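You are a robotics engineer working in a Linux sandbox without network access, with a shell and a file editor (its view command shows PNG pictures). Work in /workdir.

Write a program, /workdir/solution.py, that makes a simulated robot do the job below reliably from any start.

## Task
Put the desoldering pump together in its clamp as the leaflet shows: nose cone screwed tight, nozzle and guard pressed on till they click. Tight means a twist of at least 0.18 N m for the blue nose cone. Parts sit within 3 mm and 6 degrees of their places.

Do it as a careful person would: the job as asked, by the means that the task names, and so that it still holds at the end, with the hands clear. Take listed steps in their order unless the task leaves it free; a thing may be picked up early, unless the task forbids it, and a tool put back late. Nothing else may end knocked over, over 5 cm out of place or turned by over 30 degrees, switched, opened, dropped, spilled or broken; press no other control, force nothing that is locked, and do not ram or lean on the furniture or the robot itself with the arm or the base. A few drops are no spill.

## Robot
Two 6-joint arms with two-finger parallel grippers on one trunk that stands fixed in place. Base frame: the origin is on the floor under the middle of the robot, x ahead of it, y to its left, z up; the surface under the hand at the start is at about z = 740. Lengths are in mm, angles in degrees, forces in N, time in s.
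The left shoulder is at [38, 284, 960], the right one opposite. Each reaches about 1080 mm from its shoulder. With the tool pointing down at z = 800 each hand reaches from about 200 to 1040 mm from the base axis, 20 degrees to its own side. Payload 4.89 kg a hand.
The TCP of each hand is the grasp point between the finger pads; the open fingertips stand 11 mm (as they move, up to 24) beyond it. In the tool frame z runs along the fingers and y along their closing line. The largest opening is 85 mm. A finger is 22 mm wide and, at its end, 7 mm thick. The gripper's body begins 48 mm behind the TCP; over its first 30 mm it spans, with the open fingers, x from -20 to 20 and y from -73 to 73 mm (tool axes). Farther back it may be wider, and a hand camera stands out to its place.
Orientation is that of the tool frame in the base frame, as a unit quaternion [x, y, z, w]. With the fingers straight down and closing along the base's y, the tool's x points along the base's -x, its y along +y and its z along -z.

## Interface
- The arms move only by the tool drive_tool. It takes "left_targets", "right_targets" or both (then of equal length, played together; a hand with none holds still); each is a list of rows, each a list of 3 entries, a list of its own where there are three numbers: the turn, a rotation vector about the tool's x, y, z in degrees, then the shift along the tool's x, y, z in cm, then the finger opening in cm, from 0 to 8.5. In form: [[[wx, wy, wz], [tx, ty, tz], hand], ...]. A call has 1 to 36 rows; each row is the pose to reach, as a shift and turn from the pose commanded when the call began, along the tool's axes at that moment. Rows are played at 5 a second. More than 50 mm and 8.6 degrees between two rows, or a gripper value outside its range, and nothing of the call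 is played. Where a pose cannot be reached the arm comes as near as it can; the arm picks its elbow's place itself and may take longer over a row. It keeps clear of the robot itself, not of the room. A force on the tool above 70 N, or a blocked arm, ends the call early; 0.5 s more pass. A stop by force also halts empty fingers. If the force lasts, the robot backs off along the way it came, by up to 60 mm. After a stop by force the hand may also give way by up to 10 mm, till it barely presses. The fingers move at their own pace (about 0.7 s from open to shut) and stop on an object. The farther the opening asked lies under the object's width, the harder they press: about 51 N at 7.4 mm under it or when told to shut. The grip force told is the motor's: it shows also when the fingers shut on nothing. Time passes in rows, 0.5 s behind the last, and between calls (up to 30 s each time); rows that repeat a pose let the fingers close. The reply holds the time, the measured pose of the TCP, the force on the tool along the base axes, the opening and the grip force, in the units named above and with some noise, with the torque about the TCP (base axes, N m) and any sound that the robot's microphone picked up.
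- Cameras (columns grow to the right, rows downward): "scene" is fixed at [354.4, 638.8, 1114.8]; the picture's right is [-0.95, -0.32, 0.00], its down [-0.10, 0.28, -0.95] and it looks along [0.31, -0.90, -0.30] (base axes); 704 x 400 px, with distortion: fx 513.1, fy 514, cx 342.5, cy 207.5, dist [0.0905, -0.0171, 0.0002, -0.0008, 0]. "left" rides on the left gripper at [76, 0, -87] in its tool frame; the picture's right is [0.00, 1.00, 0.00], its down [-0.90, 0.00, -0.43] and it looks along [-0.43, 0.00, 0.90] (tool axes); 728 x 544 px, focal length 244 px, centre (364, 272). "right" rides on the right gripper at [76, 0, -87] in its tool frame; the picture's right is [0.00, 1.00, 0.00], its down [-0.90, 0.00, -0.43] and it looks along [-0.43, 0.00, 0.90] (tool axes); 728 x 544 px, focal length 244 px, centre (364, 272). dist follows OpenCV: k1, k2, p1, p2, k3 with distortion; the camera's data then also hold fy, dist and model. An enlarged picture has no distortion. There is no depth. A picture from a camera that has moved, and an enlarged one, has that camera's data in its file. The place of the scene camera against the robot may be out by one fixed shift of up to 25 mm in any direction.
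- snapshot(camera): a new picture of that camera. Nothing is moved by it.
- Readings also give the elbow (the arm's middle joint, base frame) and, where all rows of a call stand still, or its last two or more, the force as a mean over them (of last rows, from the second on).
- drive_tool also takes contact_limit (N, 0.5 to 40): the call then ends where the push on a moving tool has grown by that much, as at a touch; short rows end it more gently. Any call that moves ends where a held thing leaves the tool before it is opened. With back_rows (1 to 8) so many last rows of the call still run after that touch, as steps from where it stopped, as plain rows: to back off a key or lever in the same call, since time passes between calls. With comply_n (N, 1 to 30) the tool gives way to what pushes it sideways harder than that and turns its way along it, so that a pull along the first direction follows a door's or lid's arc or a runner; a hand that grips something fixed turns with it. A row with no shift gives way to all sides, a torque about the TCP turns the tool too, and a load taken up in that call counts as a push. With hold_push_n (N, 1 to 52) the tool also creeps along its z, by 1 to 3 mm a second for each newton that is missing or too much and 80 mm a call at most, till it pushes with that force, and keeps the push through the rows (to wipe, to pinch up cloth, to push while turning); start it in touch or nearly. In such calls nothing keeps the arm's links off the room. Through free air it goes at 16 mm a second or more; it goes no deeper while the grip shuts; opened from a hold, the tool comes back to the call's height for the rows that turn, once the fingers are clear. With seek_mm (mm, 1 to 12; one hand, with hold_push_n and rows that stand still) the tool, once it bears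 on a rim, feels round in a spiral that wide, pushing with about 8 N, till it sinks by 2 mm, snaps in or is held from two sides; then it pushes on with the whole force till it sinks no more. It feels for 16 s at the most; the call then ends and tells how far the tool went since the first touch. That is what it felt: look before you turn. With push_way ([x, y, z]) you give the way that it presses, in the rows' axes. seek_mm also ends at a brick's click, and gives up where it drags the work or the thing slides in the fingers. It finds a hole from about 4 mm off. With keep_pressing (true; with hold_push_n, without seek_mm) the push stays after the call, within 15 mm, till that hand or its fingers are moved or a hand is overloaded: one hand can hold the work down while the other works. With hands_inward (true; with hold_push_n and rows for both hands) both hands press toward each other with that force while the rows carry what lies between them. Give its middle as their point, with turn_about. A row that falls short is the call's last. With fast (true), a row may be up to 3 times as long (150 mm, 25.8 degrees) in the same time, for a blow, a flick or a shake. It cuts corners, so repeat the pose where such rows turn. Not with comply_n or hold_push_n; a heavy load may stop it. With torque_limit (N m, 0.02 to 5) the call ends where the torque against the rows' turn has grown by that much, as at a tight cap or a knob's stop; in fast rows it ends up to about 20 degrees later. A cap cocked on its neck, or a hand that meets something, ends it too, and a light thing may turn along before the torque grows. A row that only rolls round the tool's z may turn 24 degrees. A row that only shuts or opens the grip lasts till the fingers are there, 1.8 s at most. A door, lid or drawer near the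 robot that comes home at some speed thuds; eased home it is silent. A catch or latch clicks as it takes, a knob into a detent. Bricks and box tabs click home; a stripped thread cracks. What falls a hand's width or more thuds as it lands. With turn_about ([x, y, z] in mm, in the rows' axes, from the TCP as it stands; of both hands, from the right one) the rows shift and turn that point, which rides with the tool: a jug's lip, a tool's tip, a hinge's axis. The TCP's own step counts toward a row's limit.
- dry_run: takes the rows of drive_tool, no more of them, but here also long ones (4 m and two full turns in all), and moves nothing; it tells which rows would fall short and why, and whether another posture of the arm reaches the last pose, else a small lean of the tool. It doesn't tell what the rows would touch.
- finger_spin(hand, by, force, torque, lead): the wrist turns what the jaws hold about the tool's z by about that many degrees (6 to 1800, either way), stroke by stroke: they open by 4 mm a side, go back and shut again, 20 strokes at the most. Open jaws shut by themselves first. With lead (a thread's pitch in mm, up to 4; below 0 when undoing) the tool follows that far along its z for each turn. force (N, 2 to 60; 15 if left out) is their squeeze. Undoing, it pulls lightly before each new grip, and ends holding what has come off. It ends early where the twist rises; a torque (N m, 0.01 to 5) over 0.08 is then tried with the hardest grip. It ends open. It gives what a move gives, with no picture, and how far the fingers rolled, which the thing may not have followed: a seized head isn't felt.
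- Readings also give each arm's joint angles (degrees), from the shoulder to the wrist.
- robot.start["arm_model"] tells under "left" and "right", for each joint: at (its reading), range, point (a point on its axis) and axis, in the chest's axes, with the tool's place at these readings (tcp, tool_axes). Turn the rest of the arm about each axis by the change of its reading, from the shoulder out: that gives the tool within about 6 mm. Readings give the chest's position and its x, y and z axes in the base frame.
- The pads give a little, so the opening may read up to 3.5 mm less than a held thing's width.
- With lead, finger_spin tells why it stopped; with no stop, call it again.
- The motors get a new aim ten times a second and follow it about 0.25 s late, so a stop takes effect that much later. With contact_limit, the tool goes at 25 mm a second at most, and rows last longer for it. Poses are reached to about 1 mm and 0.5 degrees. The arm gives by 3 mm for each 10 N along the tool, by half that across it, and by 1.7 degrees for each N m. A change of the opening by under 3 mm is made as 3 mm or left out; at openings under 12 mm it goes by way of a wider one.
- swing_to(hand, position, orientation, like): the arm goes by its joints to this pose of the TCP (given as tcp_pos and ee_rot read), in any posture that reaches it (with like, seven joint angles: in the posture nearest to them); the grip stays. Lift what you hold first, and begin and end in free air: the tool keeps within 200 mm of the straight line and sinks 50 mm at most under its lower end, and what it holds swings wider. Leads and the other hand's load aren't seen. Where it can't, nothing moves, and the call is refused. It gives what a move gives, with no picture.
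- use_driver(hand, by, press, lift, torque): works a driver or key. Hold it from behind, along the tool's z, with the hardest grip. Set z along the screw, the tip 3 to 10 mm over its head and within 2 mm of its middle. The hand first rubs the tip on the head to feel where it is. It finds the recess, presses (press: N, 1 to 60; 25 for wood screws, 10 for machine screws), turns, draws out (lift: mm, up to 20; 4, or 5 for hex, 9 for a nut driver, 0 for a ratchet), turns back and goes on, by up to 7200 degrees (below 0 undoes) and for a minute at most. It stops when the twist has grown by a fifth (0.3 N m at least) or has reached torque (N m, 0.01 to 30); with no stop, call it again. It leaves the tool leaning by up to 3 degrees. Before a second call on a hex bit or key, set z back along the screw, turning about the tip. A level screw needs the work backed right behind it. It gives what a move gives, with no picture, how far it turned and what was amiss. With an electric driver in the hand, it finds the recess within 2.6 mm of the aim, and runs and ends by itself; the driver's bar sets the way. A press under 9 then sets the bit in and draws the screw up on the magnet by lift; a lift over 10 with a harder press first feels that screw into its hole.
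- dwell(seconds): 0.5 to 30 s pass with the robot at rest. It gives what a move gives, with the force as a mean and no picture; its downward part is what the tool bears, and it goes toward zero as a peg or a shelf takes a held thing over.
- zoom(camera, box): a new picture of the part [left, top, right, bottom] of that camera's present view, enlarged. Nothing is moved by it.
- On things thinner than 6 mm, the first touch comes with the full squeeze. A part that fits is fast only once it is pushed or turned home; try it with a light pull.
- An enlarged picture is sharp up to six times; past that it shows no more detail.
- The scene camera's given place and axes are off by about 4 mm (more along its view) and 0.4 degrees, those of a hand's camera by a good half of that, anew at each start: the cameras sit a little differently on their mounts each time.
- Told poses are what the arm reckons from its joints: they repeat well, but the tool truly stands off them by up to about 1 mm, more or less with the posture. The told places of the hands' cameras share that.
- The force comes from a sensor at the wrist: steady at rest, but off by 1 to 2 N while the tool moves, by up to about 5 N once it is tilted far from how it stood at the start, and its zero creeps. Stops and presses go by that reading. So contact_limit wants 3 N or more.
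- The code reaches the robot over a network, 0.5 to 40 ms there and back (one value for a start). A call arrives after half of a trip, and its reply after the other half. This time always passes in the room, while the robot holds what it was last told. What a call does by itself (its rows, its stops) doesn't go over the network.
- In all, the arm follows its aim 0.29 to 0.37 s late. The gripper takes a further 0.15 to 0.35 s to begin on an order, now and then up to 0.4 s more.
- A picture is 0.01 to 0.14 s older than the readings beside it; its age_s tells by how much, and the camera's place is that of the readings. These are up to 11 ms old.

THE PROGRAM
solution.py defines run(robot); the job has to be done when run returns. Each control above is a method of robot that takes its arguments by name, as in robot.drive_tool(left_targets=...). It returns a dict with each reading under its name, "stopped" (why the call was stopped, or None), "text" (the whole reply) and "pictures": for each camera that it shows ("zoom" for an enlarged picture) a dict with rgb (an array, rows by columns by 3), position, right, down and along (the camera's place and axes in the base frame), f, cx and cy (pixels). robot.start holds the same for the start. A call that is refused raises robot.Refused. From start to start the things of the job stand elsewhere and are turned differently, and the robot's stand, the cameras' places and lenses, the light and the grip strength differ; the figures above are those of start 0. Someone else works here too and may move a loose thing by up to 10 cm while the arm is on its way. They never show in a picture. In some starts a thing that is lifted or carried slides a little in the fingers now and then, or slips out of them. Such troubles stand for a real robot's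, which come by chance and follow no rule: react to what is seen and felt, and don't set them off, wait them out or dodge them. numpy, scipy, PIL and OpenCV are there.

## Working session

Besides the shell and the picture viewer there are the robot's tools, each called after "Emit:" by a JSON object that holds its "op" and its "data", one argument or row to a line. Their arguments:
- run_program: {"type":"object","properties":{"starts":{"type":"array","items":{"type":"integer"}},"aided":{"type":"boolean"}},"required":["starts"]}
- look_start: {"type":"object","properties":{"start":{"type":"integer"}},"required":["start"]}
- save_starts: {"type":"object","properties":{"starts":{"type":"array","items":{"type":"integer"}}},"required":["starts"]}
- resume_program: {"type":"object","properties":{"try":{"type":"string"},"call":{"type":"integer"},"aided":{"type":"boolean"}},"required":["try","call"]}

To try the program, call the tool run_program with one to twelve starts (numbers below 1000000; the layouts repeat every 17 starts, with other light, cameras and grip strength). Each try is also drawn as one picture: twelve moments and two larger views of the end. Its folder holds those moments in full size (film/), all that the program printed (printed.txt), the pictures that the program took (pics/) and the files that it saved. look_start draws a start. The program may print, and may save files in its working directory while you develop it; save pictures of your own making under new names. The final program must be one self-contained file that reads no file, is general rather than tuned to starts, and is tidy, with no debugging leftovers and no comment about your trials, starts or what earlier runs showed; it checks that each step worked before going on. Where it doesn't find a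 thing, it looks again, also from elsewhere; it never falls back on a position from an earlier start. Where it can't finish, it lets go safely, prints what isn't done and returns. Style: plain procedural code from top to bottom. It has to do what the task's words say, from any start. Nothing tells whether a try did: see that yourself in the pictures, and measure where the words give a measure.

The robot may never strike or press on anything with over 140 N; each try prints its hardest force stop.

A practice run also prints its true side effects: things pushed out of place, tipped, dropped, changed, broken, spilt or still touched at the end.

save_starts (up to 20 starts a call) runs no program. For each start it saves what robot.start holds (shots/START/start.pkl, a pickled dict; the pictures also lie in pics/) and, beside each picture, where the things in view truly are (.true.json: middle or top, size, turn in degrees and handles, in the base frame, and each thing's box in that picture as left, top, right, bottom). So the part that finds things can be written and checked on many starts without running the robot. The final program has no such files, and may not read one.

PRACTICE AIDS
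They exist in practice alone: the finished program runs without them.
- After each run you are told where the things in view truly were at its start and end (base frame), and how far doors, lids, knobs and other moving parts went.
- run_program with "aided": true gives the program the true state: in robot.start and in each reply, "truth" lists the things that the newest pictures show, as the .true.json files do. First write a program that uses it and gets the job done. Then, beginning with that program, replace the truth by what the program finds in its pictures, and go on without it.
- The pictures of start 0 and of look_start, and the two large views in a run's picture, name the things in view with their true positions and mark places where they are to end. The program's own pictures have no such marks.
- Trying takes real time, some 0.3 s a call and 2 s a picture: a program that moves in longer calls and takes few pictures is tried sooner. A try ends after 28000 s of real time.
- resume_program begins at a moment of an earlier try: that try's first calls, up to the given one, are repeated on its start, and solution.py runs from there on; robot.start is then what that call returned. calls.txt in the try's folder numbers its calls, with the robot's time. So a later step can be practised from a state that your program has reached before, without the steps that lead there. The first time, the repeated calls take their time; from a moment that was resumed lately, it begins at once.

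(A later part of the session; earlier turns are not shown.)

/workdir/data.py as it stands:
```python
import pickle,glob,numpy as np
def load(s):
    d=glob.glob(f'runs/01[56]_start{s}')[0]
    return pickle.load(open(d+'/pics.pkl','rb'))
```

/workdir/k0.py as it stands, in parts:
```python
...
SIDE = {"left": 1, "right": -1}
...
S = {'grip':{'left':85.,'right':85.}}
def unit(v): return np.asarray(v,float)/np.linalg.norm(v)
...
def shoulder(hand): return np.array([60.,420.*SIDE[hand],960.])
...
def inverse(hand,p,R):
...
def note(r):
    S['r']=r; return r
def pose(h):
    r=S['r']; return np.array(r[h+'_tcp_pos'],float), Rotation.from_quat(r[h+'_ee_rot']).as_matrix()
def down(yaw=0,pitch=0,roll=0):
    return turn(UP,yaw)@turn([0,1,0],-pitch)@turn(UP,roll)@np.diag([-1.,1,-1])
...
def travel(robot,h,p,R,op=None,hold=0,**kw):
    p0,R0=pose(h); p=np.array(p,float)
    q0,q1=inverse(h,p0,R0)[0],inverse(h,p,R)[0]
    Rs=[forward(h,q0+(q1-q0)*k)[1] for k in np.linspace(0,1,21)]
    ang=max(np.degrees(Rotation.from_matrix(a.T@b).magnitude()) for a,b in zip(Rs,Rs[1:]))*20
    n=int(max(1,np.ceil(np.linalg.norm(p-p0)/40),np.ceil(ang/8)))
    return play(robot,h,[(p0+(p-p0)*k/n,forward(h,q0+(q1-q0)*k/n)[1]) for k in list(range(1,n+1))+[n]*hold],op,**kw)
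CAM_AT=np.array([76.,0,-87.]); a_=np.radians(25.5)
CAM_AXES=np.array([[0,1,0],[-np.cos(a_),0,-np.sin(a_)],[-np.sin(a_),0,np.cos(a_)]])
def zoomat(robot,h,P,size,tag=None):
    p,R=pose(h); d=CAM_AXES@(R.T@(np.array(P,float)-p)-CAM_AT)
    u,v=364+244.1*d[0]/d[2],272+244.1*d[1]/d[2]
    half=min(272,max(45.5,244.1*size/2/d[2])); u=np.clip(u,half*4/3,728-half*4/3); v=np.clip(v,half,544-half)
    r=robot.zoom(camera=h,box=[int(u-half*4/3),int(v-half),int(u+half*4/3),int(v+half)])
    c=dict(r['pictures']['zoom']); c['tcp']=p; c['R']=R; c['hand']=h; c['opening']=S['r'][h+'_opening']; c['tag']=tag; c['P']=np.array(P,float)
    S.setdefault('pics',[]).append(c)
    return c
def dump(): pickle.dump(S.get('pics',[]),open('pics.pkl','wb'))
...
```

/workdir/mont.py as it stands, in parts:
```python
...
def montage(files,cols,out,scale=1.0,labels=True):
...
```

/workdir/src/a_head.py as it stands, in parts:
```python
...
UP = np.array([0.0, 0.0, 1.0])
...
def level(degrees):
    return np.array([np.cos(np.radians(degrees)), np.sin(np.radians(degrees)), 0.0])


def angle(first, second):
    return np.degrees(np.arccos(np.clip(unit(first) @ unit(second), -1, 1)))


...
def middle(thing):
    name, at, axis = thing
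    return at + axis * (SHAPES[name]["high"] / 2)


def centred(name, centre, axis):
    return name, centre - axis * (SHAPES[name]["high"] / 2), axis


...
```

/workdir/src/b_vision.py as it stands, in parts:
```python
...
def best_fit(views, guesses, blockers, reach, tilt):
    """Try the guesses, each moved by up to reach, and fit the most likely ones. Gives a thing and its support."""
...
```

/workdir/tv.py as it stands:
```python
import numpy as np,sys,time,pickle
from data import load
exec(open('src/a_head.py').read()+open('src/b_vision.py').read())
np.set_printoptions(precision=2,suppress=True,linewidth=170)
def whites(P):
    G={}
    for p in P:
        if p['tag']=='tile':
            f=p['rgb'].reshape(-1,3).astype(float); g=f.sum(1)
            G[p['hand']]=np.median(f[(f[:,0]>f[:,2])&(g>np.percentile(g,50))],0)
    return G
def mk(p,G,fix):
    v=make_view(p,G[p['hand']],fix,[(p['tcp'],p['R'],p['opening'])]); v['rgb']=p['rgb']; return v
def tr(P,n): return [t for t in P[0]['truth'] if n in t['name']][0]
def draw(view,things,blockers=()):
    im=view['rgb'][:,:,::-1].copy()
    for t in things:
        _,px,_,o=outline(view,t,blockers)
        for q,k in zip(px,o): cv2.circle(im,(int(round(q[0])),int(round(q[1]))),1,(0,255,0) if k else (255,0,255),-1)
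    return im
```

```bash
cd /workdir && cat mont.py && python3 -c "
from tv import *
P=load(34)
for t in P[0]['truth']: print(t)
print([ (p['tag'],p['hand'],p['rgb'].shape) for p in P])
"
```

```text
import sys,cv2,numpy as np
def montage(files,cols,out,scale=1.0,labels=True):
    ims=[cv2.imread(f) if isinstance(f,str) else f for f in files]
    ims=[cv2.resize(i,None,fx=scale,fy=scale,interpolation=cv2.INTER_AREA if scale<1 else cv2.INTER_CUBIC) for i in ims]
    h=max(i.shape[0] for i in ims); w=max(i.shape[1] for i in ims)
    rows=(len(ims)+cols-1)//cols
    M=np.zeros((rows*h,cols*w,3),np.uint8)
    for k,i in enumerate(ims):
        r,c=divmod(k,cols); M[r*h:r*h+i.shape[0],c*w:c*w+i.shape[1]]=i
        if labels and isinstance(files[k],str): cv2.putText(M,files[k][-32:],(c*w+3,r*h+14),0,0.45,(0,255,255),1)
    cv2.imwrite(out,M)
if __name__=='__main__':
    montage(sys.argv[4:],int(sys.argv[2]),sys.argv[1],float(sys.argv[3]))
{'name': 'clamped pump barrel', 'centre': [634.0, -42.0, 813.0], 'size': [116.0, 96.0, 147.0], 'yaw': 70.0, 'tilt': 0, 'foot_top_z': [740.0, 887.0]}
{'name': 'long steel spring', 'centre': [664.0, 172.0, 796.0], 'size': [22.0, 21.0, 93.0], 'yaw': -101.0, 'tilt': 0, 'foot_top_z': [750.0, 843.0]}
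{'name': 'orange piston', 'centre': [651.0, 103.0, 775.0], 'size': [24.0, 24.0, 46.0], 'yaw': -101.0, 'tilt': 0, 'foot_top_z': [752.0, 798.0]}
{'name': 'black piston seal', 'centre': [603.0, 184.0, 762.0], 'size': [24.0, 24.0, 9.0], 'yaw': -101.0, 'tilt': 0, 'foot_top_z': [758.0, 767.0]}
{'name': 'red fibre gasket', 'centre': [590.0, 115.0, 760.0], 'size': [37.0, 37.0, 4.0], 'yaw': -101.0, 'tilt': 0, 'foot_top_z': [758.0, 762.0]}
{'name': 'blue nose cone', 'centre': [664.0, -181.0, 772.0], 'size': [37.0, 37.0, 44.0], 'yaw': -33.0, 'tilt': 0, 'foot_top_z': [750.0, 794.0]}
{'name': 'white nozzle', 'centre': [644.0, -279.0, 756.0], 'size': [12.0, 12.0, 30.0], 'yaw': -169.0, 'tilt': 90, 'foot_top_z': [748.0, 764.0]}
{'name': 'yellow nozzle guard', 'centre': [615.0, -232.0, 759.0], 'size': [18.0, 18.0, 27.0], 'yaw': 86.0, 'tilt': 90, 'foot_top_z': [748.0, 770.0]}
{'name': 'desoldering pump leaflet', 'centre': [861.0, -41.0, 873.0], 'size': [420.0, 193.0, 265.0], 'yaw': -96.0, 'tilt': 0, 'foot_top_z': [740.0, 1005.0]}
{'name': 'piston rest', 'centre': [628.0, 143.0, 755.0], 'size': [150.0, 130.0, 30.0], 'yaw': -101.0, 'tilt': 0, 'foot_top_z': [740.0, 770.0]}
{'name': 'nozzle rest', 'centre': [624.0, -233.0, 751.0], 'size': [150.0, 130.0, 22.0], 'yaw': -80.0, 'tilt': 0, 'foot_top_z': [740.0, 762.0]}
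{'name': 'blue work t-shirt', 'centre': [752.0, 356.0, 783.0], 'corners': [[641.0, 448.0, 742.0], [740.0, 223.0, 773.0], [880.0, 301.0, 745.0], [758.0, 498.0, 743.0]], 'top_z': 898.0, 'own_corners': [[870.0, 288.0, 742.0], [759.0, 358.0, 741.0], [783.0, 487.0, 741.0], [761.0, 244.0, 741.0]], 'lies_open': 0.14, 'neck': [635.0, 389.0, 743.0]}
[('full', 'left', (544, 728, 3)), ('tile', 'left', (544, 728, 3)), ('full', 'right', (544, 728, 3)), ('tile', 'right', (544, 728, 3)), ('cal', 'left', (544, 728, 3)), ('cal', 'left', (544, 728, 3)), ('cal', 'left', (544, 728, 3)), ('cal', 'left', (544, 728, 3)), ('cal', 'left', (544, 728, 3)), ('cal', 'left', (544, 728, 3)), ('cal', 'left', (544, 728, 3)), ('watch', 'left', (544, 728, 3)), ('spring', 'left', (544, 728, 3)), ('spring', 'left', (544, 728, 3)), ('orange', 'left', (544, 728, 3)), ('orange', 'left', (544, 728, 3)), ('seal', 'left', (544, 728, 3)), ('seal', 'left', (544, 728, 3)), ('gasket', 'left', (544, 728, 3)), ('gasket', 'left', (544, 728, 3)), ('cal', 'right', (544, 728, 3)), ('cal', 'right', (544, 728, 3)), ('cal', 'right', (544, 728, 3)), ('cal', 'right', (544, 728, 3)), ('cal', 'right', (544, 728, 3)), ('cal', 'right', (544, 728, 3)), ('cal', 'right', (544, 728, 3)), ('watch', 'right', (544, 728, 3)), ('cone', 'right', (544, 728, 3)), ('cone', 'right', (544, 728, 3)), ('white', 'right', (544, 728, 3)), ('white', 'right', (544, 728, 3)), ('guard', 'right', (544, 728, 3)), ('guard', 'right', (544, 728, 3))]
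```

View /workdir/start0/pics/000_left.png

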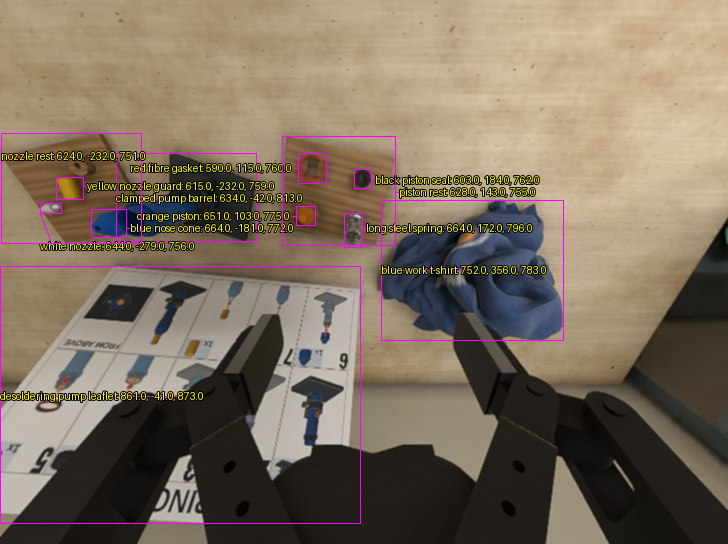

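```bash
cd /workdir && cat > t2.py <<'E'
from tv import *
from multiprocessing import Pool
from mont import montage
FIX=pickle.load(open('fix.pkl','rb'))
TAG={'spring':'spring','orange':'piston','seal':'seal','gasket':'gasket','cone':'nose cone','white':'nozzle','guard':'guard'}
def guesses(name,c):
    ax=[UP]
    if name in('piston','nose cone','nozzle','guard'): ax+=[-UP]+[level(a) for a in range(0,360,20)]
    elif name!='gasket': ax+=[level(a) for a in range(0,180,20)]
    return [centred(name,c,a) for a in ax]
def one(s):
    P=load(s); G=whites(P); txt=''; ims={}
    rng=np.random.default_rng(s)
    for tag,name in TAG.items():
        vs=[mk(p,G,FIX[s][p['hand']][0]) for p in P if p['tag']==tag]
        T=tr(P,tag); c=np.array(T['centre'])
        t=time.time(); th,sup=best_fit(vs,guesses(name,c+rng.uniform(-5,5,3)),(),12,15)
        txt+='%d %-9s err %s tilt %5.1f (%d) yaw %6.1f (%d) sup %.2f %.1fs\n'%(s,name,middle(th)-c,angle(th[2],UP),T['tilt'],np.degrees(np.arctan2(th[2][1],th[2][0])),T['yaw'],sup,time.time()-t)
        ims[name]=[draw(v,[th]) for v in vs]
    return txt,ims
if __name__=='__main__':
    cv2.setNumThreads(1)
    R=Pool(2).map(one,range(34,51))
    L=''.join(t for t,_ in R).splitlines()
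    for n in (sys.argv[1:] or TAG.values()):
        print('\n'.join(l for l in L if ' '+n+' ' in l))
        montage([i[72:472,164:564] for _,ims in R for i in ims[n]],8,'v/fit_%s.png'%n.replace(' ',''),0.55)
E
time python3 t2.py
```

```text
34 spring    err [ 0.12 -0.05 -0.25] tilt   0.2 (0) yaw -149.2 (-101) sup 0.76 0.8s
35 spring    err [-0.69 -1.18  3.39] tilt   0.3 (0) yaw  -47.1 (-97) sup 0.55 0.8s
36 spring    err [ 0.39 -0.36  2.41] tilt   0.6 (0) yaw -178.6 (-82) sup 0.72 0.8s
37 spring    err [-2.41  1.88 16.07] tilt   2.9 (0) yaw  -42.4 (-85) sup 0.51 0.8s
38 spring    err [ 0.26  0.1  -0.4 ] tilt   0.3 (0) yaw  113.0 (-94) sup 0.66 0.8s
39 spring    err [ 1.64 -0.91  0.48] tilt   1.0 (0) yaw  156.1 (-82) sup 0.70 0.5s
40 spring    err [1.03 0.26 1.96] tilt   0.4 (0) yaw -157.9 (-77) sup 0.71 0.8s
41 spring    err [-0.76 -1.07  0.52] tilt   0.4 (0) yaw  141.3 (-97) sup 0.73 0.8s
42 spring    err [-0.54 -0.28 -0.09] tilt   0.5 (0) yaw  144.1 (-86) sup 0.66 0.9s
43 spring    err [-0.88  0.91  2.7 ] tilt   2.0 (0) yaw  146.5 (-84) sup 0.56 0.6s
44 spring    err [-2.3   0.94 11.17] tilt   1.8 (0) yaw  -46.9 (-93) sup 0.47 0.5s
45 spring    err [ 0.69 -0.5   1.09] tilt   0.4 (0) yaw -161.2 (-85) sup 0.64 0.7s
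46 spring    err [-0.55 -0.29  0.51] tilt   0.2 (0) yaw   75.5 (-101) sup 0.59 0.8s
47 spring    err [-0.74 -1.29 -0.52] tilt   0.1 (0) yaw   46.5 (-95) sup 0.66 0.7s
48 spring    err [ 1.07 -0.35 -1.55] tilt   1.5 (0) yaw  147.4 (-79) sup 0.63 0.6s
49 spring    err [ 1.05 -0.07  1.7 ] tilt   1.2 (0) yaw  172.0 (-81) sup 0.67 0.9s
50 spring    err [ 1.72 -0.85  0.3 ] tilt   0.7 (0) yaw  153.7 (-101) sup 0.63 0.9s
34 piston    err [-0.43 -0.16  3.84] tilt 178.5 (0) yaw   45.9 (-101) sup 0.82 0.7s
35 piston    err [-1.1  -0.82  0.68] tilt   2.0 (0) yaw  145.4 (-97) sup 0.85 0.7s
36 piston    err [-0.55 -0.56  3.  ] tilt 179.2 (0) yaw -112.0 (-82) sup 0.67 0.7s
37 piston    err [ 0.64 -0.48  0.25] tilt   0.3 (0) yaw  151.9 (-85) sup 0.85 0.7s
38 piston    err [0.11 0.38 0.61] tilt   2.1 (0) yaw  153.7 (-94) sup 0.74 0.7s
39 piston    err [ 0.52 -1.46  0.94] tilt   0.6 (0) yaw -139.6 (-82) sup 0.82 0.6s
40 piston    err [ 0.67 -0.03  0.2 ] tilt   0.3 (0) yaw  148.3 (-77) sup 0.84 0.8s
41 piston    err [-0.72 -1.09  1.67] tilt 178.4 (0) yaw -102.8 (-97) sup 0.57 0.7s
42 piston    err [ 0.01  0.48 -0.32] tilt  90.2 (90) yaw  118.5 (28) sup 0.83 0.8s
43 piston    err [-0.03 -0.61 -0.48] tilt  77.0 (77) yaw  -61.2 (-160) sup 0.58 0.6s
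44 piston    err [-0.07 -0.1   3.5 ] tilt 178.3 (0) yaw   60.7 (-93) sup 0.64 0.5s
45 piston    err [ 0.04 -0.3   0.02] tilt   1.3 (0) yaw  146.6 (-85) sup 0.75 0.7s
46 piston    err [-0.45  0.31  2.72] tilt 178.8 (0) yaw   39.8 (-101) sup 0.82 0.9s
47 piston    err [-0.88 -0.98 -0.78] tilt   0.2 (0) yaw   26.0 (-11) sup 0.91 0.6s
48 piston    err [-0.12 -0.41 -0.77] tilt  89.0 (90) yaw  -65.9 (24) sup 0.55 0.6s
49 piston    err [ 1.02 -0.    0.41] tilt   0.7 (0) yaw -142.6 (-81) sup 0.83 0.8s
50 piston    err [ 1.22 -0.67 -0.28] tilt   0.8 (0) yaw  169.3 (-101) sup 0.82 0.8s
34 seal      err [ 0.47 -0.36  0.01] tilt   0.4 (0) yaw -124.7 (-101) sup 0.80 0.4s
35 seal      err [-1.09 -1.25 -0.39] tilt   0.4 (0) yaw  -65.6 (-97) sup 0.72 0.4s
36 seal      err [-0.18 -0.21  0.28] tilt   1.1 (0) yaw   29.4 (-82) sup 0.83 0.4s
37 seal      err [ 0.7  -0.71  1.31] tilt   9.8 (0) yaw -116.8 (-85) sup 0.65 0.4s
38 seal      err [0.23 0.8  0.1 ] tilt   0.7 (0) yaw  -78.3 (-94) sup 0.78 0.4s
39 seal      err [ 0.73 -1.1   1.23] tilt   6.3 (0) yaw -106.0 (-82) sup 0.64 0.3s
40 seal      err [0.61 0.69 0.42] tilt   1.6 (0) yaw   37.8 (-77) sup 0.75 0.4s
41 seal      err [-0.8   0.13  0.26] tilt   0.1 (0) yaw   40.1 (-97) sup 0.52 0.4s
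42 seal      err [-0.34  0.08  0.59] tilt   0.8 (0) yaw   32.4 (-86) sup 0.83 0.4s
43 seal      err [ 0.45 -0.43 -0.56] tilt   0.6 (0) yaw -113.7 (-84) sup 0.80 0.3s
44 seal      err [-0.58  0.4   0.94] tilt   0.3 (0) yaw  -38.7 (-93) sup 0.79 0.3s
45 seal      err [ 0.51 -0.37  0.17] tilt   0.3 (0) yaw -139.7 (-85) sup 0.80 0.4s
46 seal      err [-0.31 -0.54 -0.24] tilt   0.5 (0) yaw   43.0 (-101) sup 0.63 0.4s
47 seal      err [-0.83 -1.16  0.09] tilt   1.3 (0) yaw   24.6 (-95) sup 0.78 0.4s
48 seal      err [ 0.12 -0.3  -0.45] tilt   0.4 (0) yaw  -81.4 (-79) sup 0.79 0.3s
49 seal      err [0.75 0.01 0.28] tilt   0.4 (0) yaw  141.4 (-81) sup 0.73 0.4s
50 seal      err [ 1.03 -0.87  0.41] tilt   0.6 (0) yaw -141.1 (-101) sup 0.82 0.4s
34 gasket    err [-0.09  0.08  0.4 ] tilt   0.1 (0) yaw  104.3 (-101) sup 0.93 0.1s
35 gasket    err [-1.02 -0.83 -0.57] tilt   0.8 (0) yaw  126.7 (-97) sup 0.85 0.1s
36 gasket    err [-0.23  0.57  0.17] tilt   0.8 (0) yaw -161.9 (-82) sup 0.86 0.1s
37 gasket    err [ 0.72 -0.88 -0.06] tilt   1.0 (0) yaw -173.6 (-85) sup 0.95 0.1s
38 gasket    err [0.08 1.45 2.18] tilt   3.9 (0) yaw  138.5 (-94) sup 0.82 0.1s
39 gasket    err [ 1.07 -0.6   0.76] tilt   0.6 (0) yaw  174.3 (-82) sup 0.94 0.1s
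40 gasket    err [1.   0.71 0.32] tilt   0.8 (0) yaw -166.6 (-77) sup 0.88 0.1s
41 gasket    err [-1.1  -0.81 -0.78] tilt   1.7 (0) yaw -176.4 (-97) sup 0.80 0.1s
42 gasket    err [-0.04  0.36  0.26] tilt   0.4 (0) yaw  125.9 (-86) sup 0.93 0.1s
43 gasket    err [ 0.14 -0.02 -0.77] tilt   0.8 (0) yaw  157.9 (-84) sup 0.96 0.1s
44 gasket    err [-0.23  0.37  0.26] tilt   4.5 (0) yaw  146.0 (-93) sup 0.77 0.1s
45 gasket    err [ 0.34 -0.04 -0.39] tilt   2.3 (0) yaw -161.3 (-85) sup 0.89 0.1s
46 gasket    err [-0.49  0.01  0.95] tilt   4.8 (0) yaw  137.2 (-101) sup 0.85 0.1s
47 gasket    err [-1.05 -0.94  0.27] tilt   0.4 (0) yaw   45.9 (-95) sup 0.96 0.1s
48 gasket    err [-0.49 -1.   -1.4 ] tilt   1.4 (0) yaw -158.8 (-79) sup 0.97 0.1s
49 gasket    err [0.87 0.14 0.8 ] tilt   0.7 (0) yaw -169.0 (-81) sup 0.95 0.1s
50 gasket    err [ 1.15 -1.33 -0.11] tilt   0.9 (0) yaw  127.8 (-101) sup 0.87 0.1s
34 nose cone err [-0.49 -0.75  0.79] tilt   0.1 (0) yaw  118.0 (-33) sup 0.50 0.8s
35 nose cone err [ 1.46 -0.99 -0.32] tilt   0.5 (0) yaw  176.0 (74) sup 0.55 0.8s
36 nose cone err [ 0.09  1.02 -0.53] tilt   0.1 (0) yaw  -97.4 (141) sup 0.47 0.8s
37 nose cone err [ 1.39 -0.69  0.1 ] tilt   9.1 (0) yaw  132.8 (-88) sup 0.40 0.8s
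38 nose cone err [ 1.14 -0.63 -0.74] tilt   1.3 (0) yaw  106.6 (81) sup 0.41 0.8s
39 nose cone err [ 0.34 -0.61  0.47] tilt   0.4 (0) yaw  177.4 (-163) sup 0.49 0.6s
40 nose cone err [-1.35 -0.62  0.89] tilt   0.2 (0) yaw -175.6 (-94) sup 0.56 0.8s
41 nose cone err [ 1.78 -0.76 -1.49] tilt  11.1 (0) yaw  117.9 (-112) sup 0.41 0.8s
42 nose cone err [ 0.87 -0.69 -0.13] tilt   0.3 (0) yaw  164.6 (-32) sup 0.47 0.9s
43 nose cone err [-0.14 -0.61  0.55] tilt  11.6 (0) yaw  112.0 (110) sup 0.47 0.6s
44 nose cone err [0.14 0.06 0.74] tilt   0.4 (0) yaw -140.6 (-114) sup 0.52 0.6s
45 nose cone err [ 0.36 -0.52  0.18] tilt   0.2 (0) yaw  161.2 (-93) sup 0.48 0.8s
46 nose cone err [ 0.15 -1.19  5.98] tilt 177.9 (0) yaw   92.2 (10) sup 0.42 0.9s
47 nose cone err [ 0.23  0.19 -0.52] tilt   0.2 (0) yaw -171.8 (-165) sup 0.50 0.6s
48 nose cone err [ 0.15  0.12 -0.16] tilt   0.8 (0) yaw -167.9 (-110) sup 0.47 0.6s
49 nose cone err [ 0.39 -0.15  7.46] tilt 175.3 (0) yaw   60.7 (-59) sup 0.41 0.8s
50 nose cone err [ 0.64 -0.26  0.3 ] tilt   0.2 (0) yaw  174.7 (-137) sup 0.47 0.8s
34 nozzle    err [-0.88 -0.44  0.07] tilt  89.6 (90) yaw  -79.7 (-169) sup 0.83 0.5s
35 nozzle    err [ 1.35 -1.16 -1.42] tilt  88.7 (90) yaw   68.4 (-22) sup 0.86 0.5s
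36 nozzle    err [-0.35  0.73 -0.67] tilt  89.8 (90) yaw  -33.1 (-123) sup 0.79 0.6s
37 nozzle    err [ 0.25  0.24 -0.09] tilt   0.1 (0) yaw -161.7 (-88) sup 0.70 0.5s
38 nozzle    err [-0.25  0.85  0.36] tilt   0.5 (0) yaw -129.6 (-104) sup 0.57 0.5s
39 nozzle    err [ 0.35 -0.31  0.32] tilt  89.6 (90) yaw -125.0 (145) sup 0.81 0.4s
40 nozzle    err [-0.22  0.09 -0.46] tilt  89.6 (90) yaw -107.5 (-18) sup 0.85 0.5s
41 nozzle    err [-0.56 -0.22  0.16] tilt  89.5 (90) yaw -118.9 (-31) sup 0.58 0.6s
42 nozzle    err [-0.07  0.28 -0.15] tilt   0.3 (0) yaw -154.8 (-133) sup 0.77 0.6s
43 nozzle    err [ 0.28  0.35 -0.62] tilt  89.4 (90) yaw  103.2 (13) sup 0.82 0.4s
44 nozzle    err [ 0.57  0.01 -0.58] tilt  88.8 (90) yaw   86.3 (22) sup 0.76 0.4s
45 nozzle    err [ 0.17 -0.58  0.43] tilt  89.1 (90) yaw   95.4 (122) sup 0.88 0.6s
46 nozzle    err [ 0.33 -0.4  -0.51] tilt  89.2 (90) yaw  -40.6 (49) sup 0.75 0.4s
47 nozzle    err [ 0.06 -0.04 -0.31] tilt  89.0 (90) yaw   32.0 (-58) sup 0.78 0.4s
48 nozzle    err [ 0.2  -0.34 -1.58] tilt  89.6 (90) yaw  105.1 (15) sup 0.80 0.5s
49 nozzle    err [ 0.38 -0.16 -0.25] tilt   0.4 (0) yaw -140.3 (-73) sup 0.60 0.6s
50 nozzle    err [-0.08 -0.73 -0.59] tilt  89.1 (90) yaw  -74.2 (16) sup 0.85 0.6s
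34 guard     err [-0.62 -0.26 -0.42] tilt  92.2 (90) yaw  176.3 (86) sup 0.93 0.6s
35 guard     err [ 0.56 -0.61 -0.92] tilt   0.5 (0) yaw  171.5 (-92) sup 0.94 0.6s
36 guard     err [-0.46  0.34  0.15] tilt  88.8 (90) yaw  121.3 (-150) sup 0.75 0.6s
37 guard     err [ 1.    0.22 -0.31] tilt  89.9 (90) yaw   95.9 (-84) sup 0.92 0.6s
38 guard     err [ 0.22  1.15 -1.6 ] tilt 179.4 (0) yaw  -12.8 (-104) sup 0.81 0.6s
39 guard     err [ 0.94 -0.02  0.08] tilt  90.2 (90) yaw  -99.0 (-9) sup 0.85 0.6s
40 guard     err [-1.07 -0.61 -0.44] tilt  89.8 (90) yaw  -71.2 (19) sup 0.94 0.6s
41 guard     err [-0.44  0.02 -0.86] tilt 179.5 (0) yaw    7.3 (-95) sup 0.83 0.6s
42 guard     err [ 0.01 -0.14 -0.35] tilt   0.4 (0) yaw -170.6 (-133) sup 0.86 0.6s
43 guard     err [ 0.14 -0.07  0.11] tilt  89.7 (90) yaw  -74.2 (-164) sup 0.92 0.4s
44 guard     err [-0.08  0.28  0.07] tilt  90.2 (90) yaw -128.5 (36) sup 0.90 0.5s
45 guard     err [-0.04 -0.63  0.43] tilt  91.2 (90) yaw  157.0 (1) sup 0.93 0.6s
46 guard     err [-0.23 -1.18  0.31] tilt  93.2 (90) yaw   34.2 (124) sup 0.89 0.6s
47 guard     err [-0.72 -0.07  0.12] tilt  89.9 (90) yaw -105.5 (-8) sup 0.92 0.5s
48 guard     err [-0.6   0.38 -0.5 ] tilt  85.5 (90) yaw  -36.1 (-127) sup 0.83 0.6s
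49 guard     err [-0.28 -0.17 -1.51] tilt 179.5 (0) yaw  -18.1 (-73) sup 0.81 0.6s
50 guard     err [ 0.99 -0.31 -0.63] tilt  89.5 (90) yaw   66.7 (-23) sup 0.90 0.6s
real	0m38.167s
user	1m11.502s
sys	0m1.526s
```

View /workdir/v/fit_piston.png

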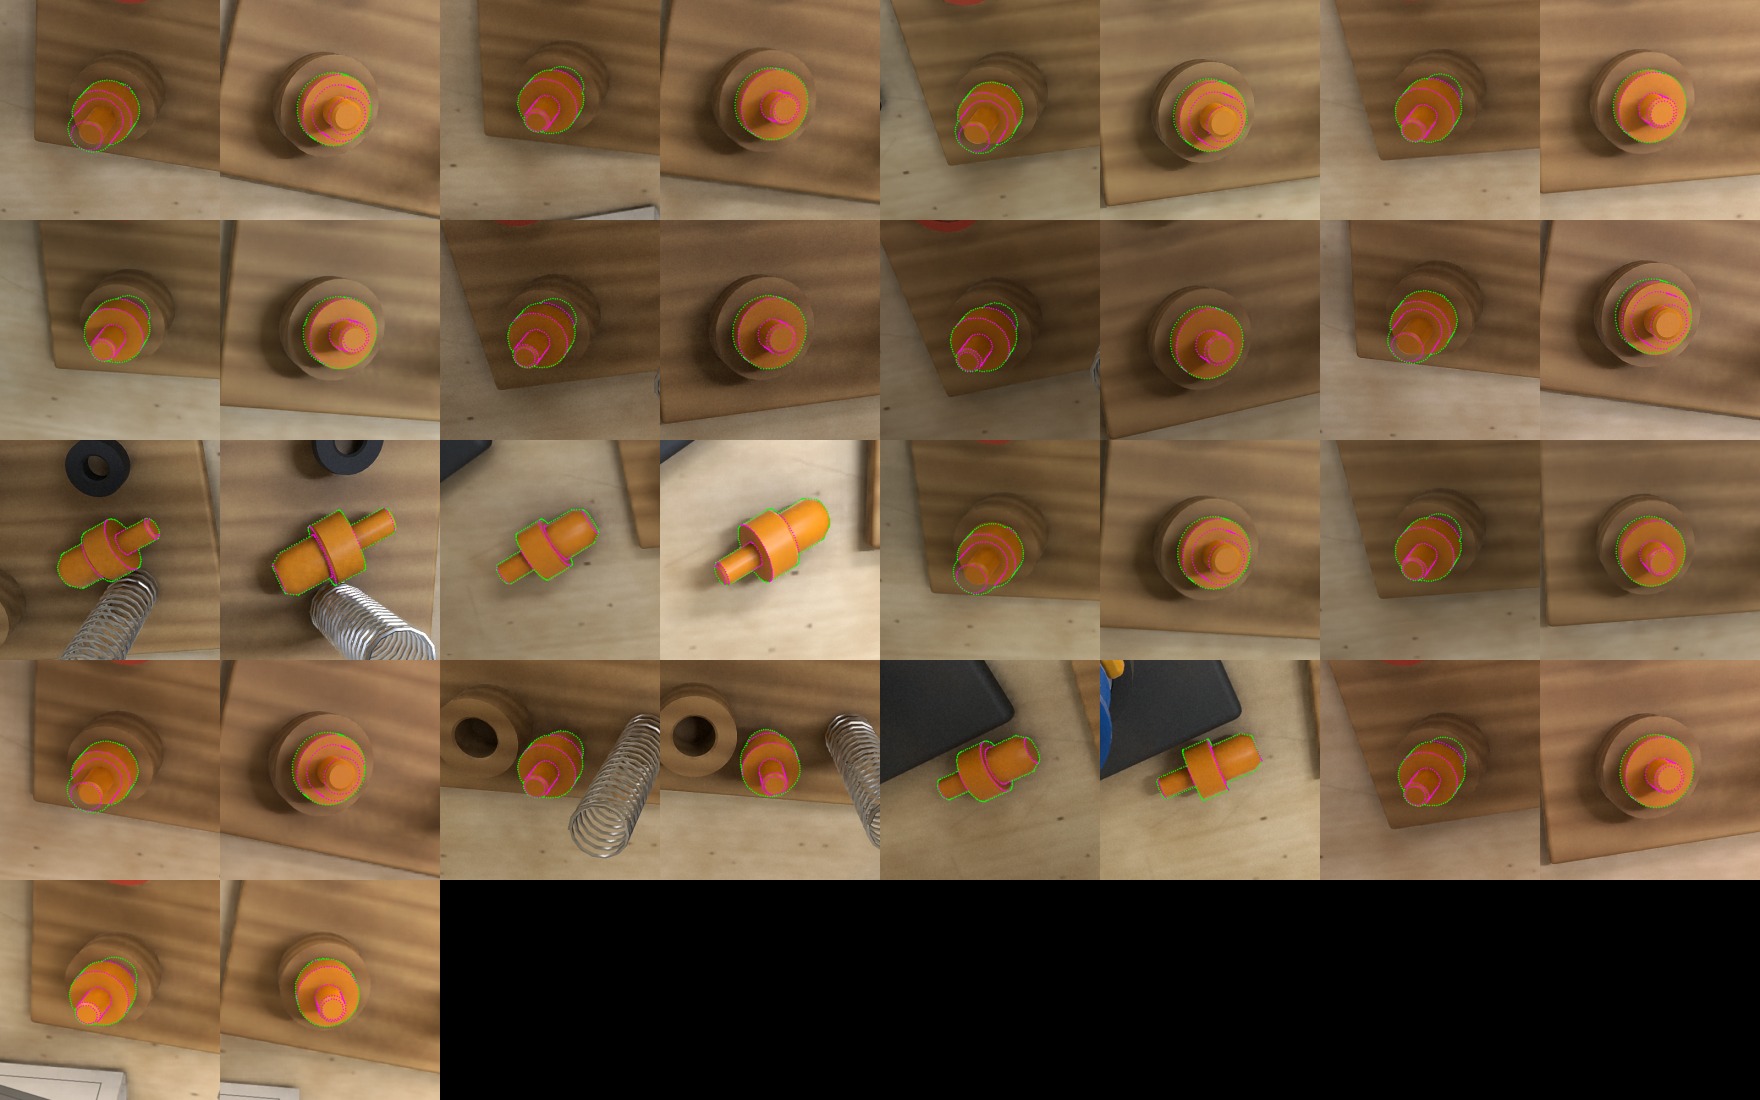

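View /workdir/v/fit_nosecone.png

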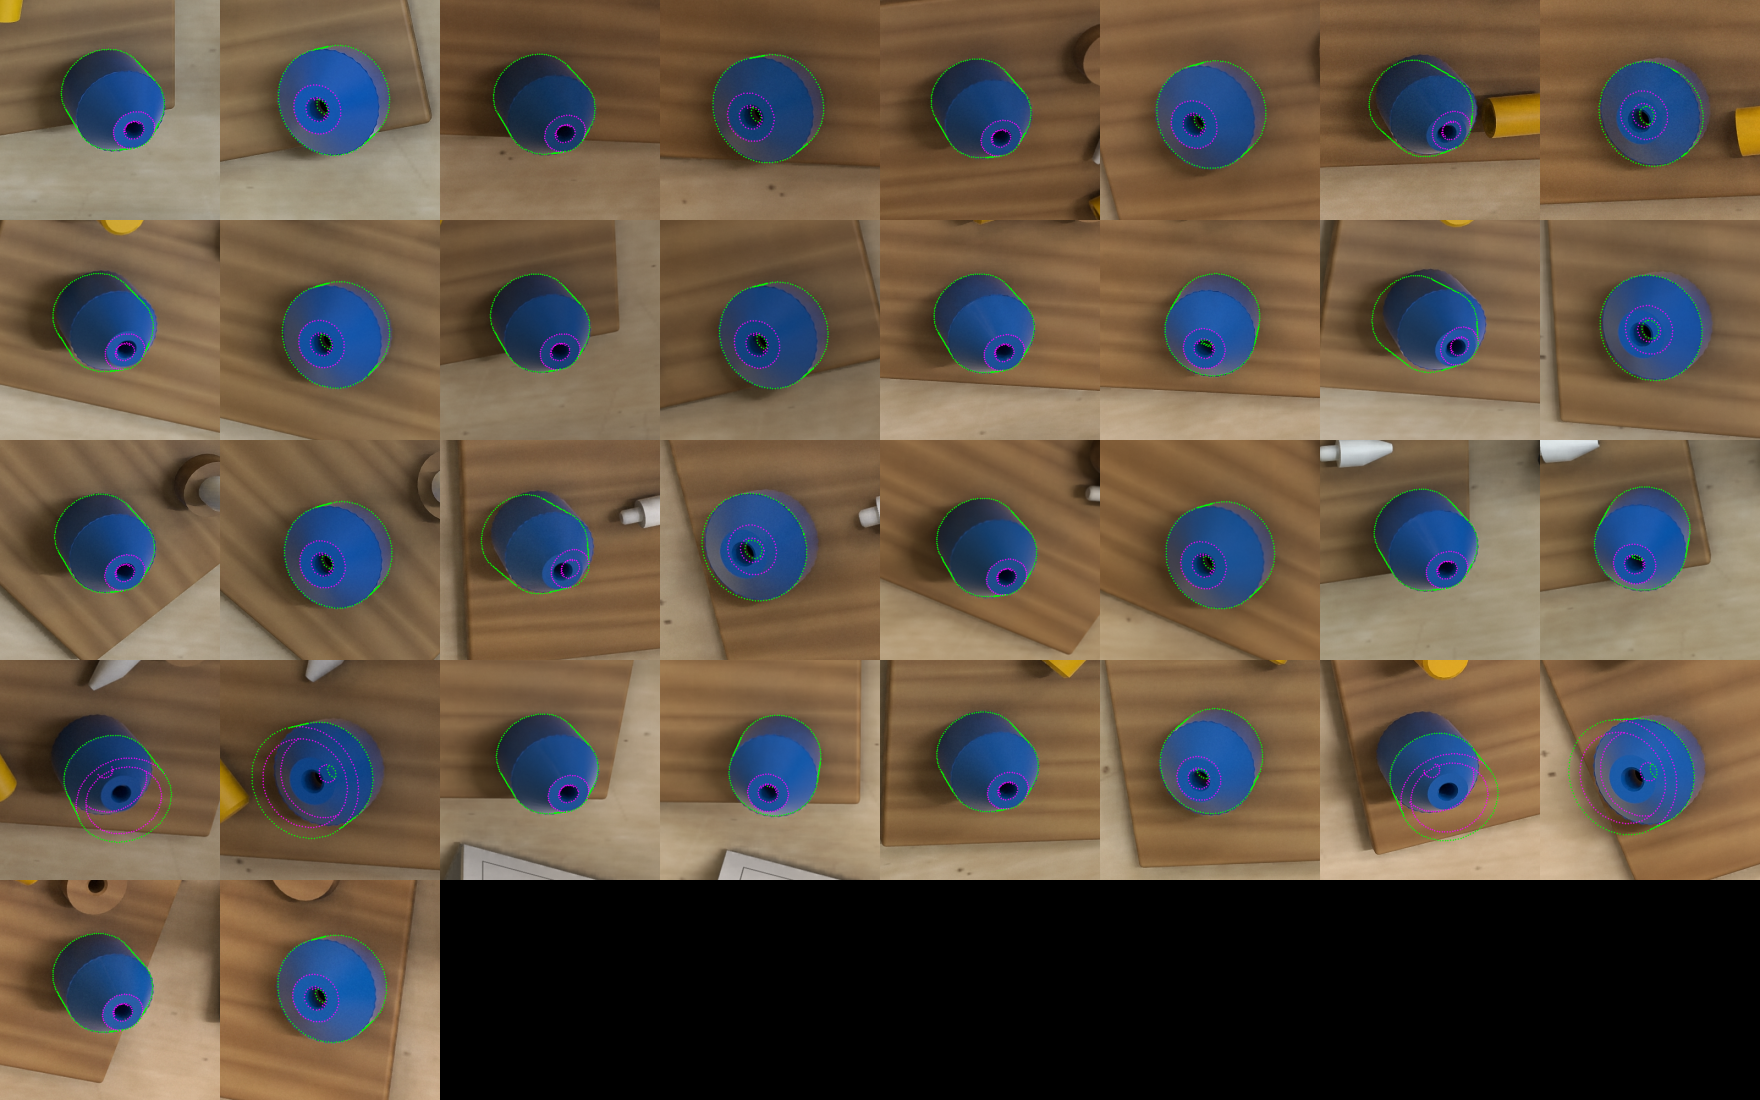

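View /workdir/v/fit_guard.png

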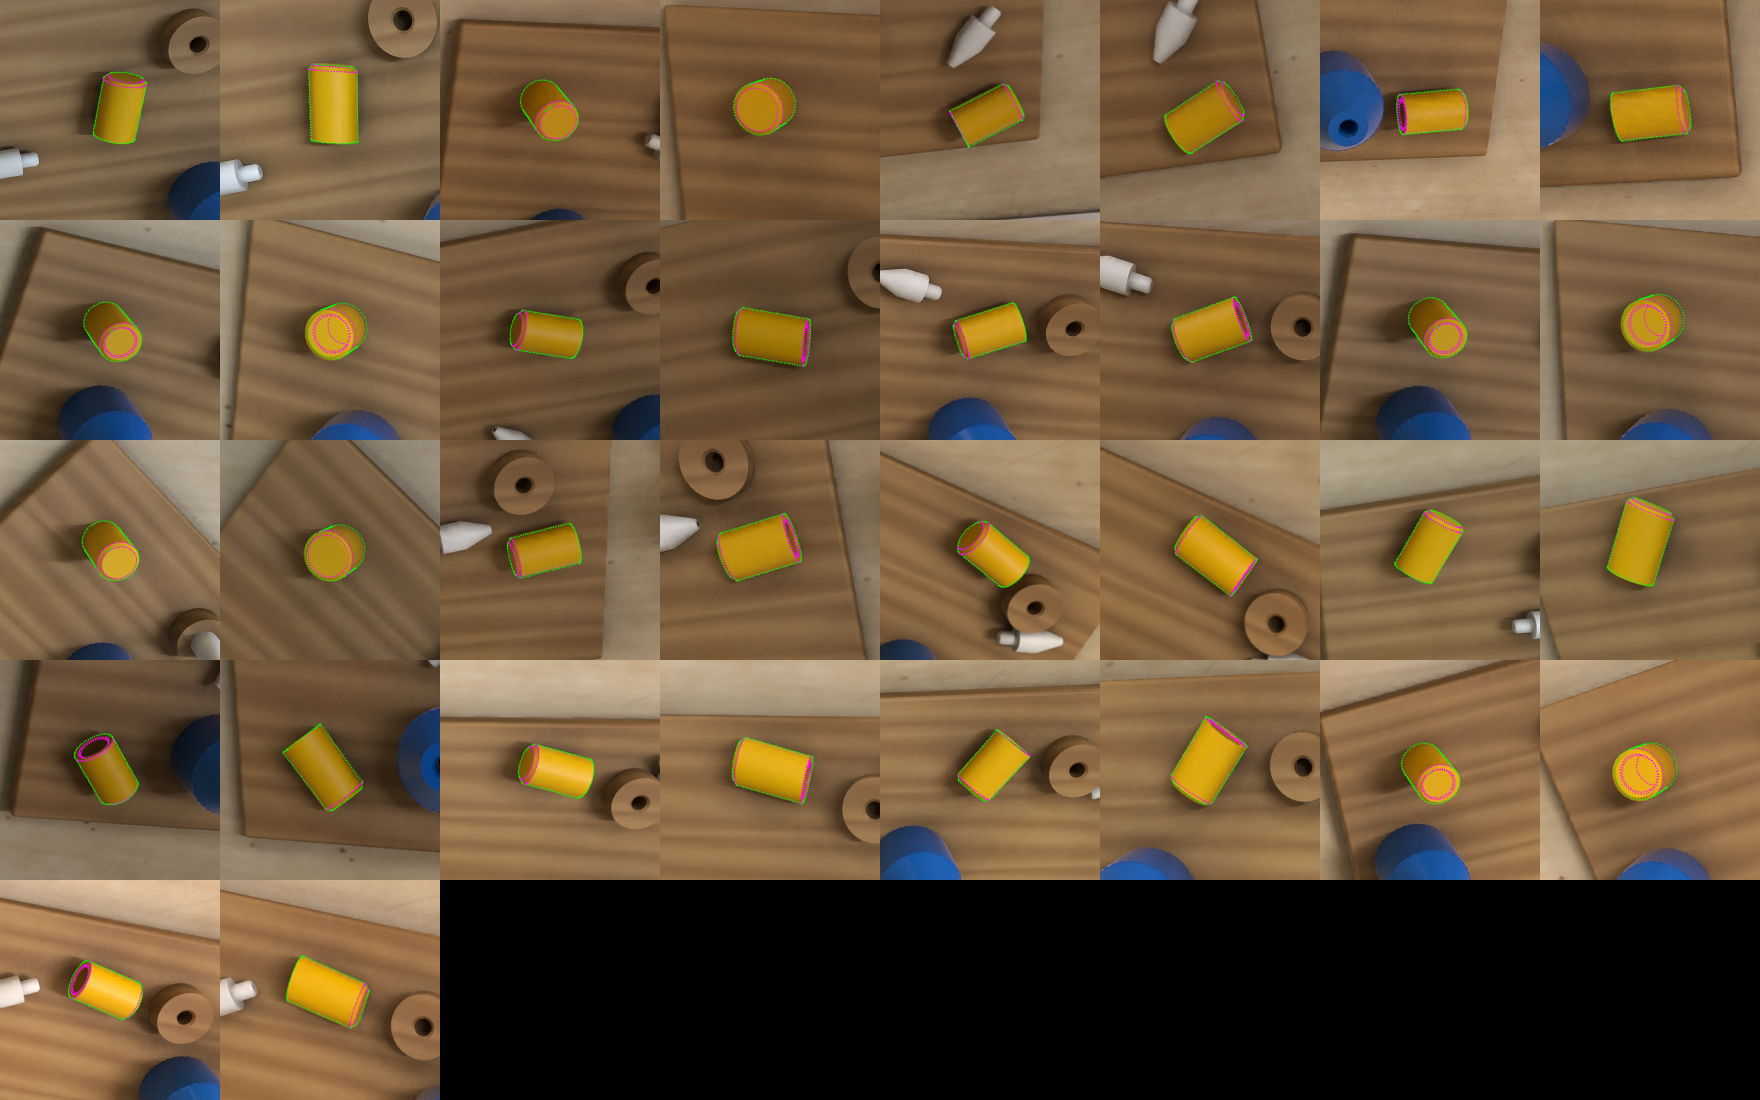

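View /workdir/v/fit_spring.png

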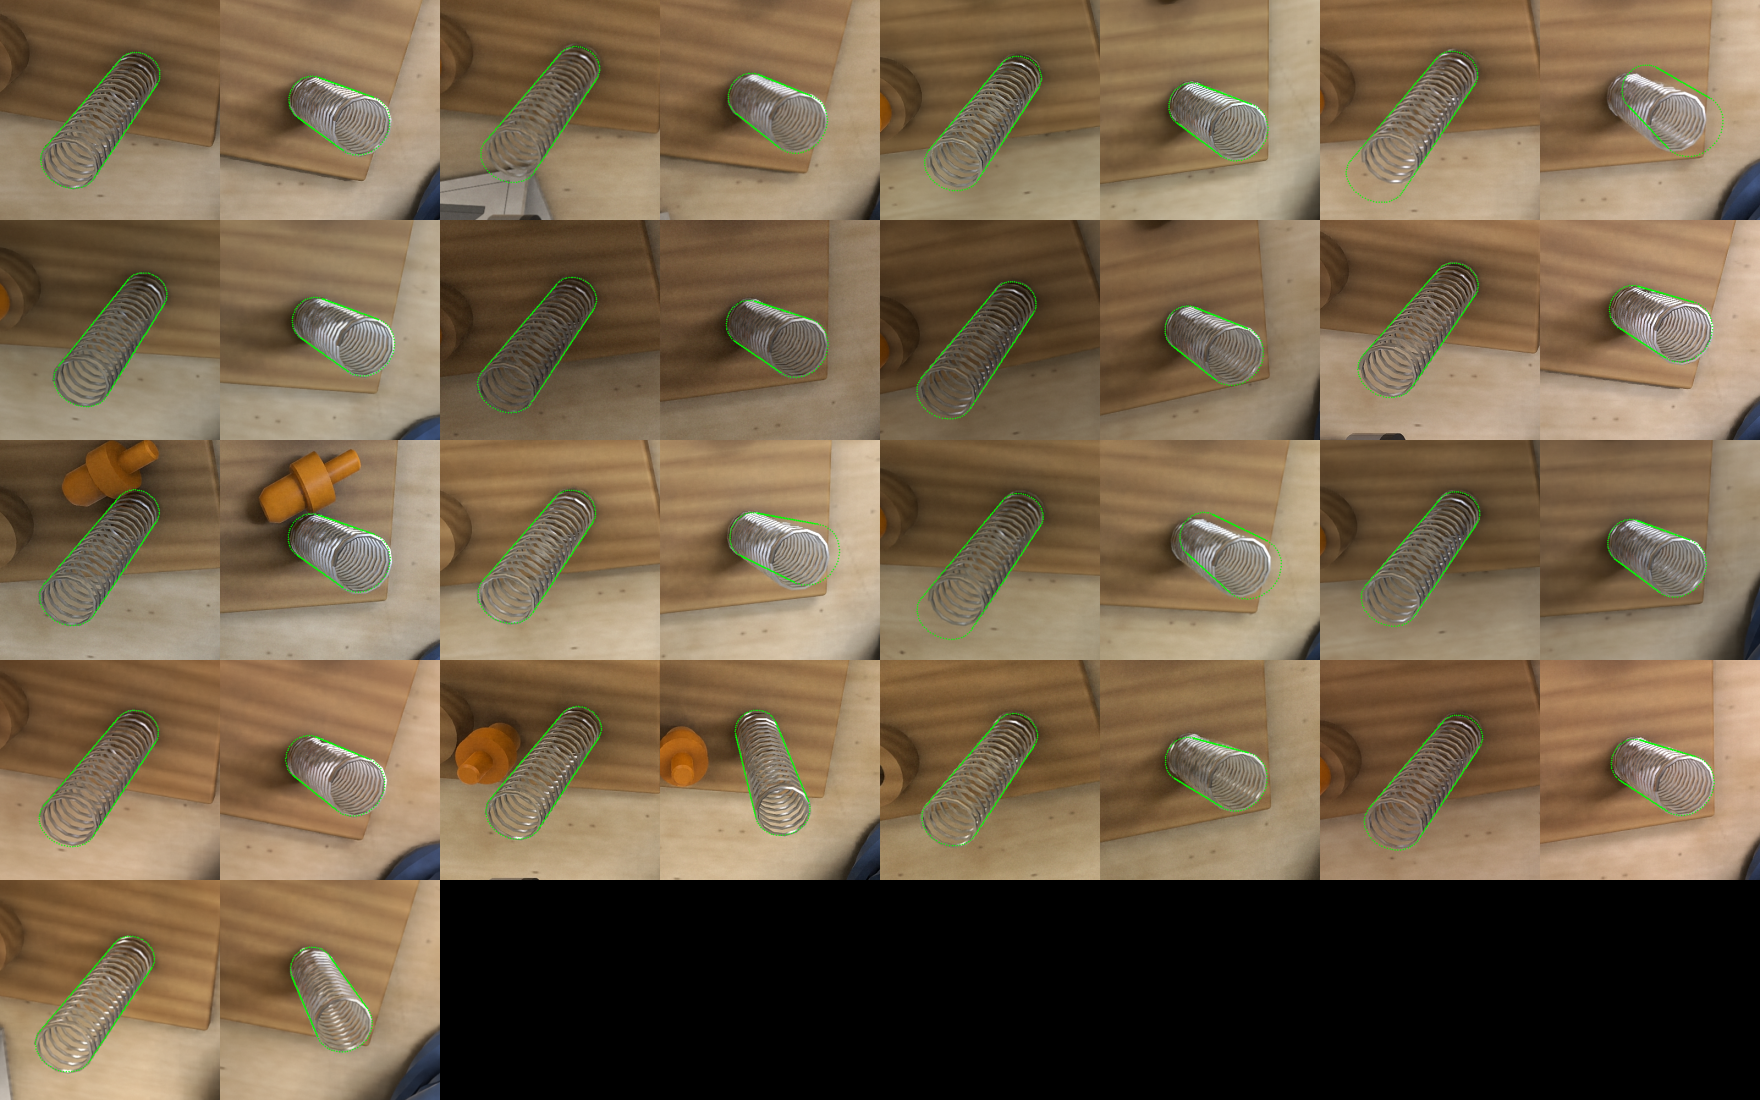

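```bash
cd /workdir && cat k0.py > solution.py && cat >> solution.py <<'E'
def clip(h,p,R):
    p=np.array(p,float)
    while inverse(h,p,R)[1]<15: p-=10*unit((p-shoulder(h))*[1,1,0])
    return p
def keep(c,h,tag):
    p,R=pose(h); c=dict(c); c.update(tcp=p,R=R,hand=h,opening=S['r'][h+'_opening'],tag=tag); S.setdefault('pics',[]).append(c)
def run(robot):
    note(robot.start); D=down(0); T={}
    for t in robot.start['truth']: T[t['name']]=t
    def where(n): return np.array([t for k,t in T.items() if n in k][0]['centre'],float)
    for h in SIDE: keep(robot.start['pictures'][h],h,'start')
    for h in SIDE: travel(robot,h,[690,160*SIDE[h],1060],D,hold=1)
    for h in SIDE:
        r=robot.snapshot(camera=h); keep(r['pictures'][h],h,'full')
        for t in r['truth']: T[t['name']]=t
    S['pics'][0]['truth']=list(T.values())
    B=where('barrel')*[1,1,0]+[0,0,887]
    for h in SIDE: travel(robot,h,clip(h,[B[0]+30,B[1]+160*SIDE[h],1060],D),D,hold=1)
    for h in SIDE:
        keep(robot.zoom(camera=h,box=[170,50,558,340])['pictures']['zoom'],h,'tile')
    for h in SIDE: travel(robot,h,[560,380*SIDE[h],1080],D)
    for h,names in (('left',('spring','orange','seal','gasket')),('right',('cone','white','guard'))):
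        s=SIDE[h]
        for off,R in (([-40,60*s,130],D),([-10,0,60],D),([0,0,60],down(80)),([0,0,60],down(-80)),([50,50*s,50],D),(None,down(-55*s,45)),(None,down(10*s,45))):
            travel(robot,h,clip(h,B+(off if off is not None else -70*R[:,2]),R),R,hold=1); zoomat(robot,h,B-[0,0,8],70,'cal')
        for R in (down(-50*s,40),down(10*s,40)):
            travel(robot,h,B+[0,0,25]-300*R@CAM_AXES[2]-R@CAM_AT,R,hold=1); zoomat(robot,h,B-[0,0,80],190,'clamp')
        for off in ([-34,200*s],[-34,-200*s]):
            for n in names:
                P=where(n)
                travel(robot,h,clip(h,[*(P[:2]+off),990],D),D,hold=1); zoomat(robot,h,P,140 if n=='spring' else 100,n)
        travel(robot,h,[560,380*s,1080],D)
    dump()
E
```

```text
(no output)
```

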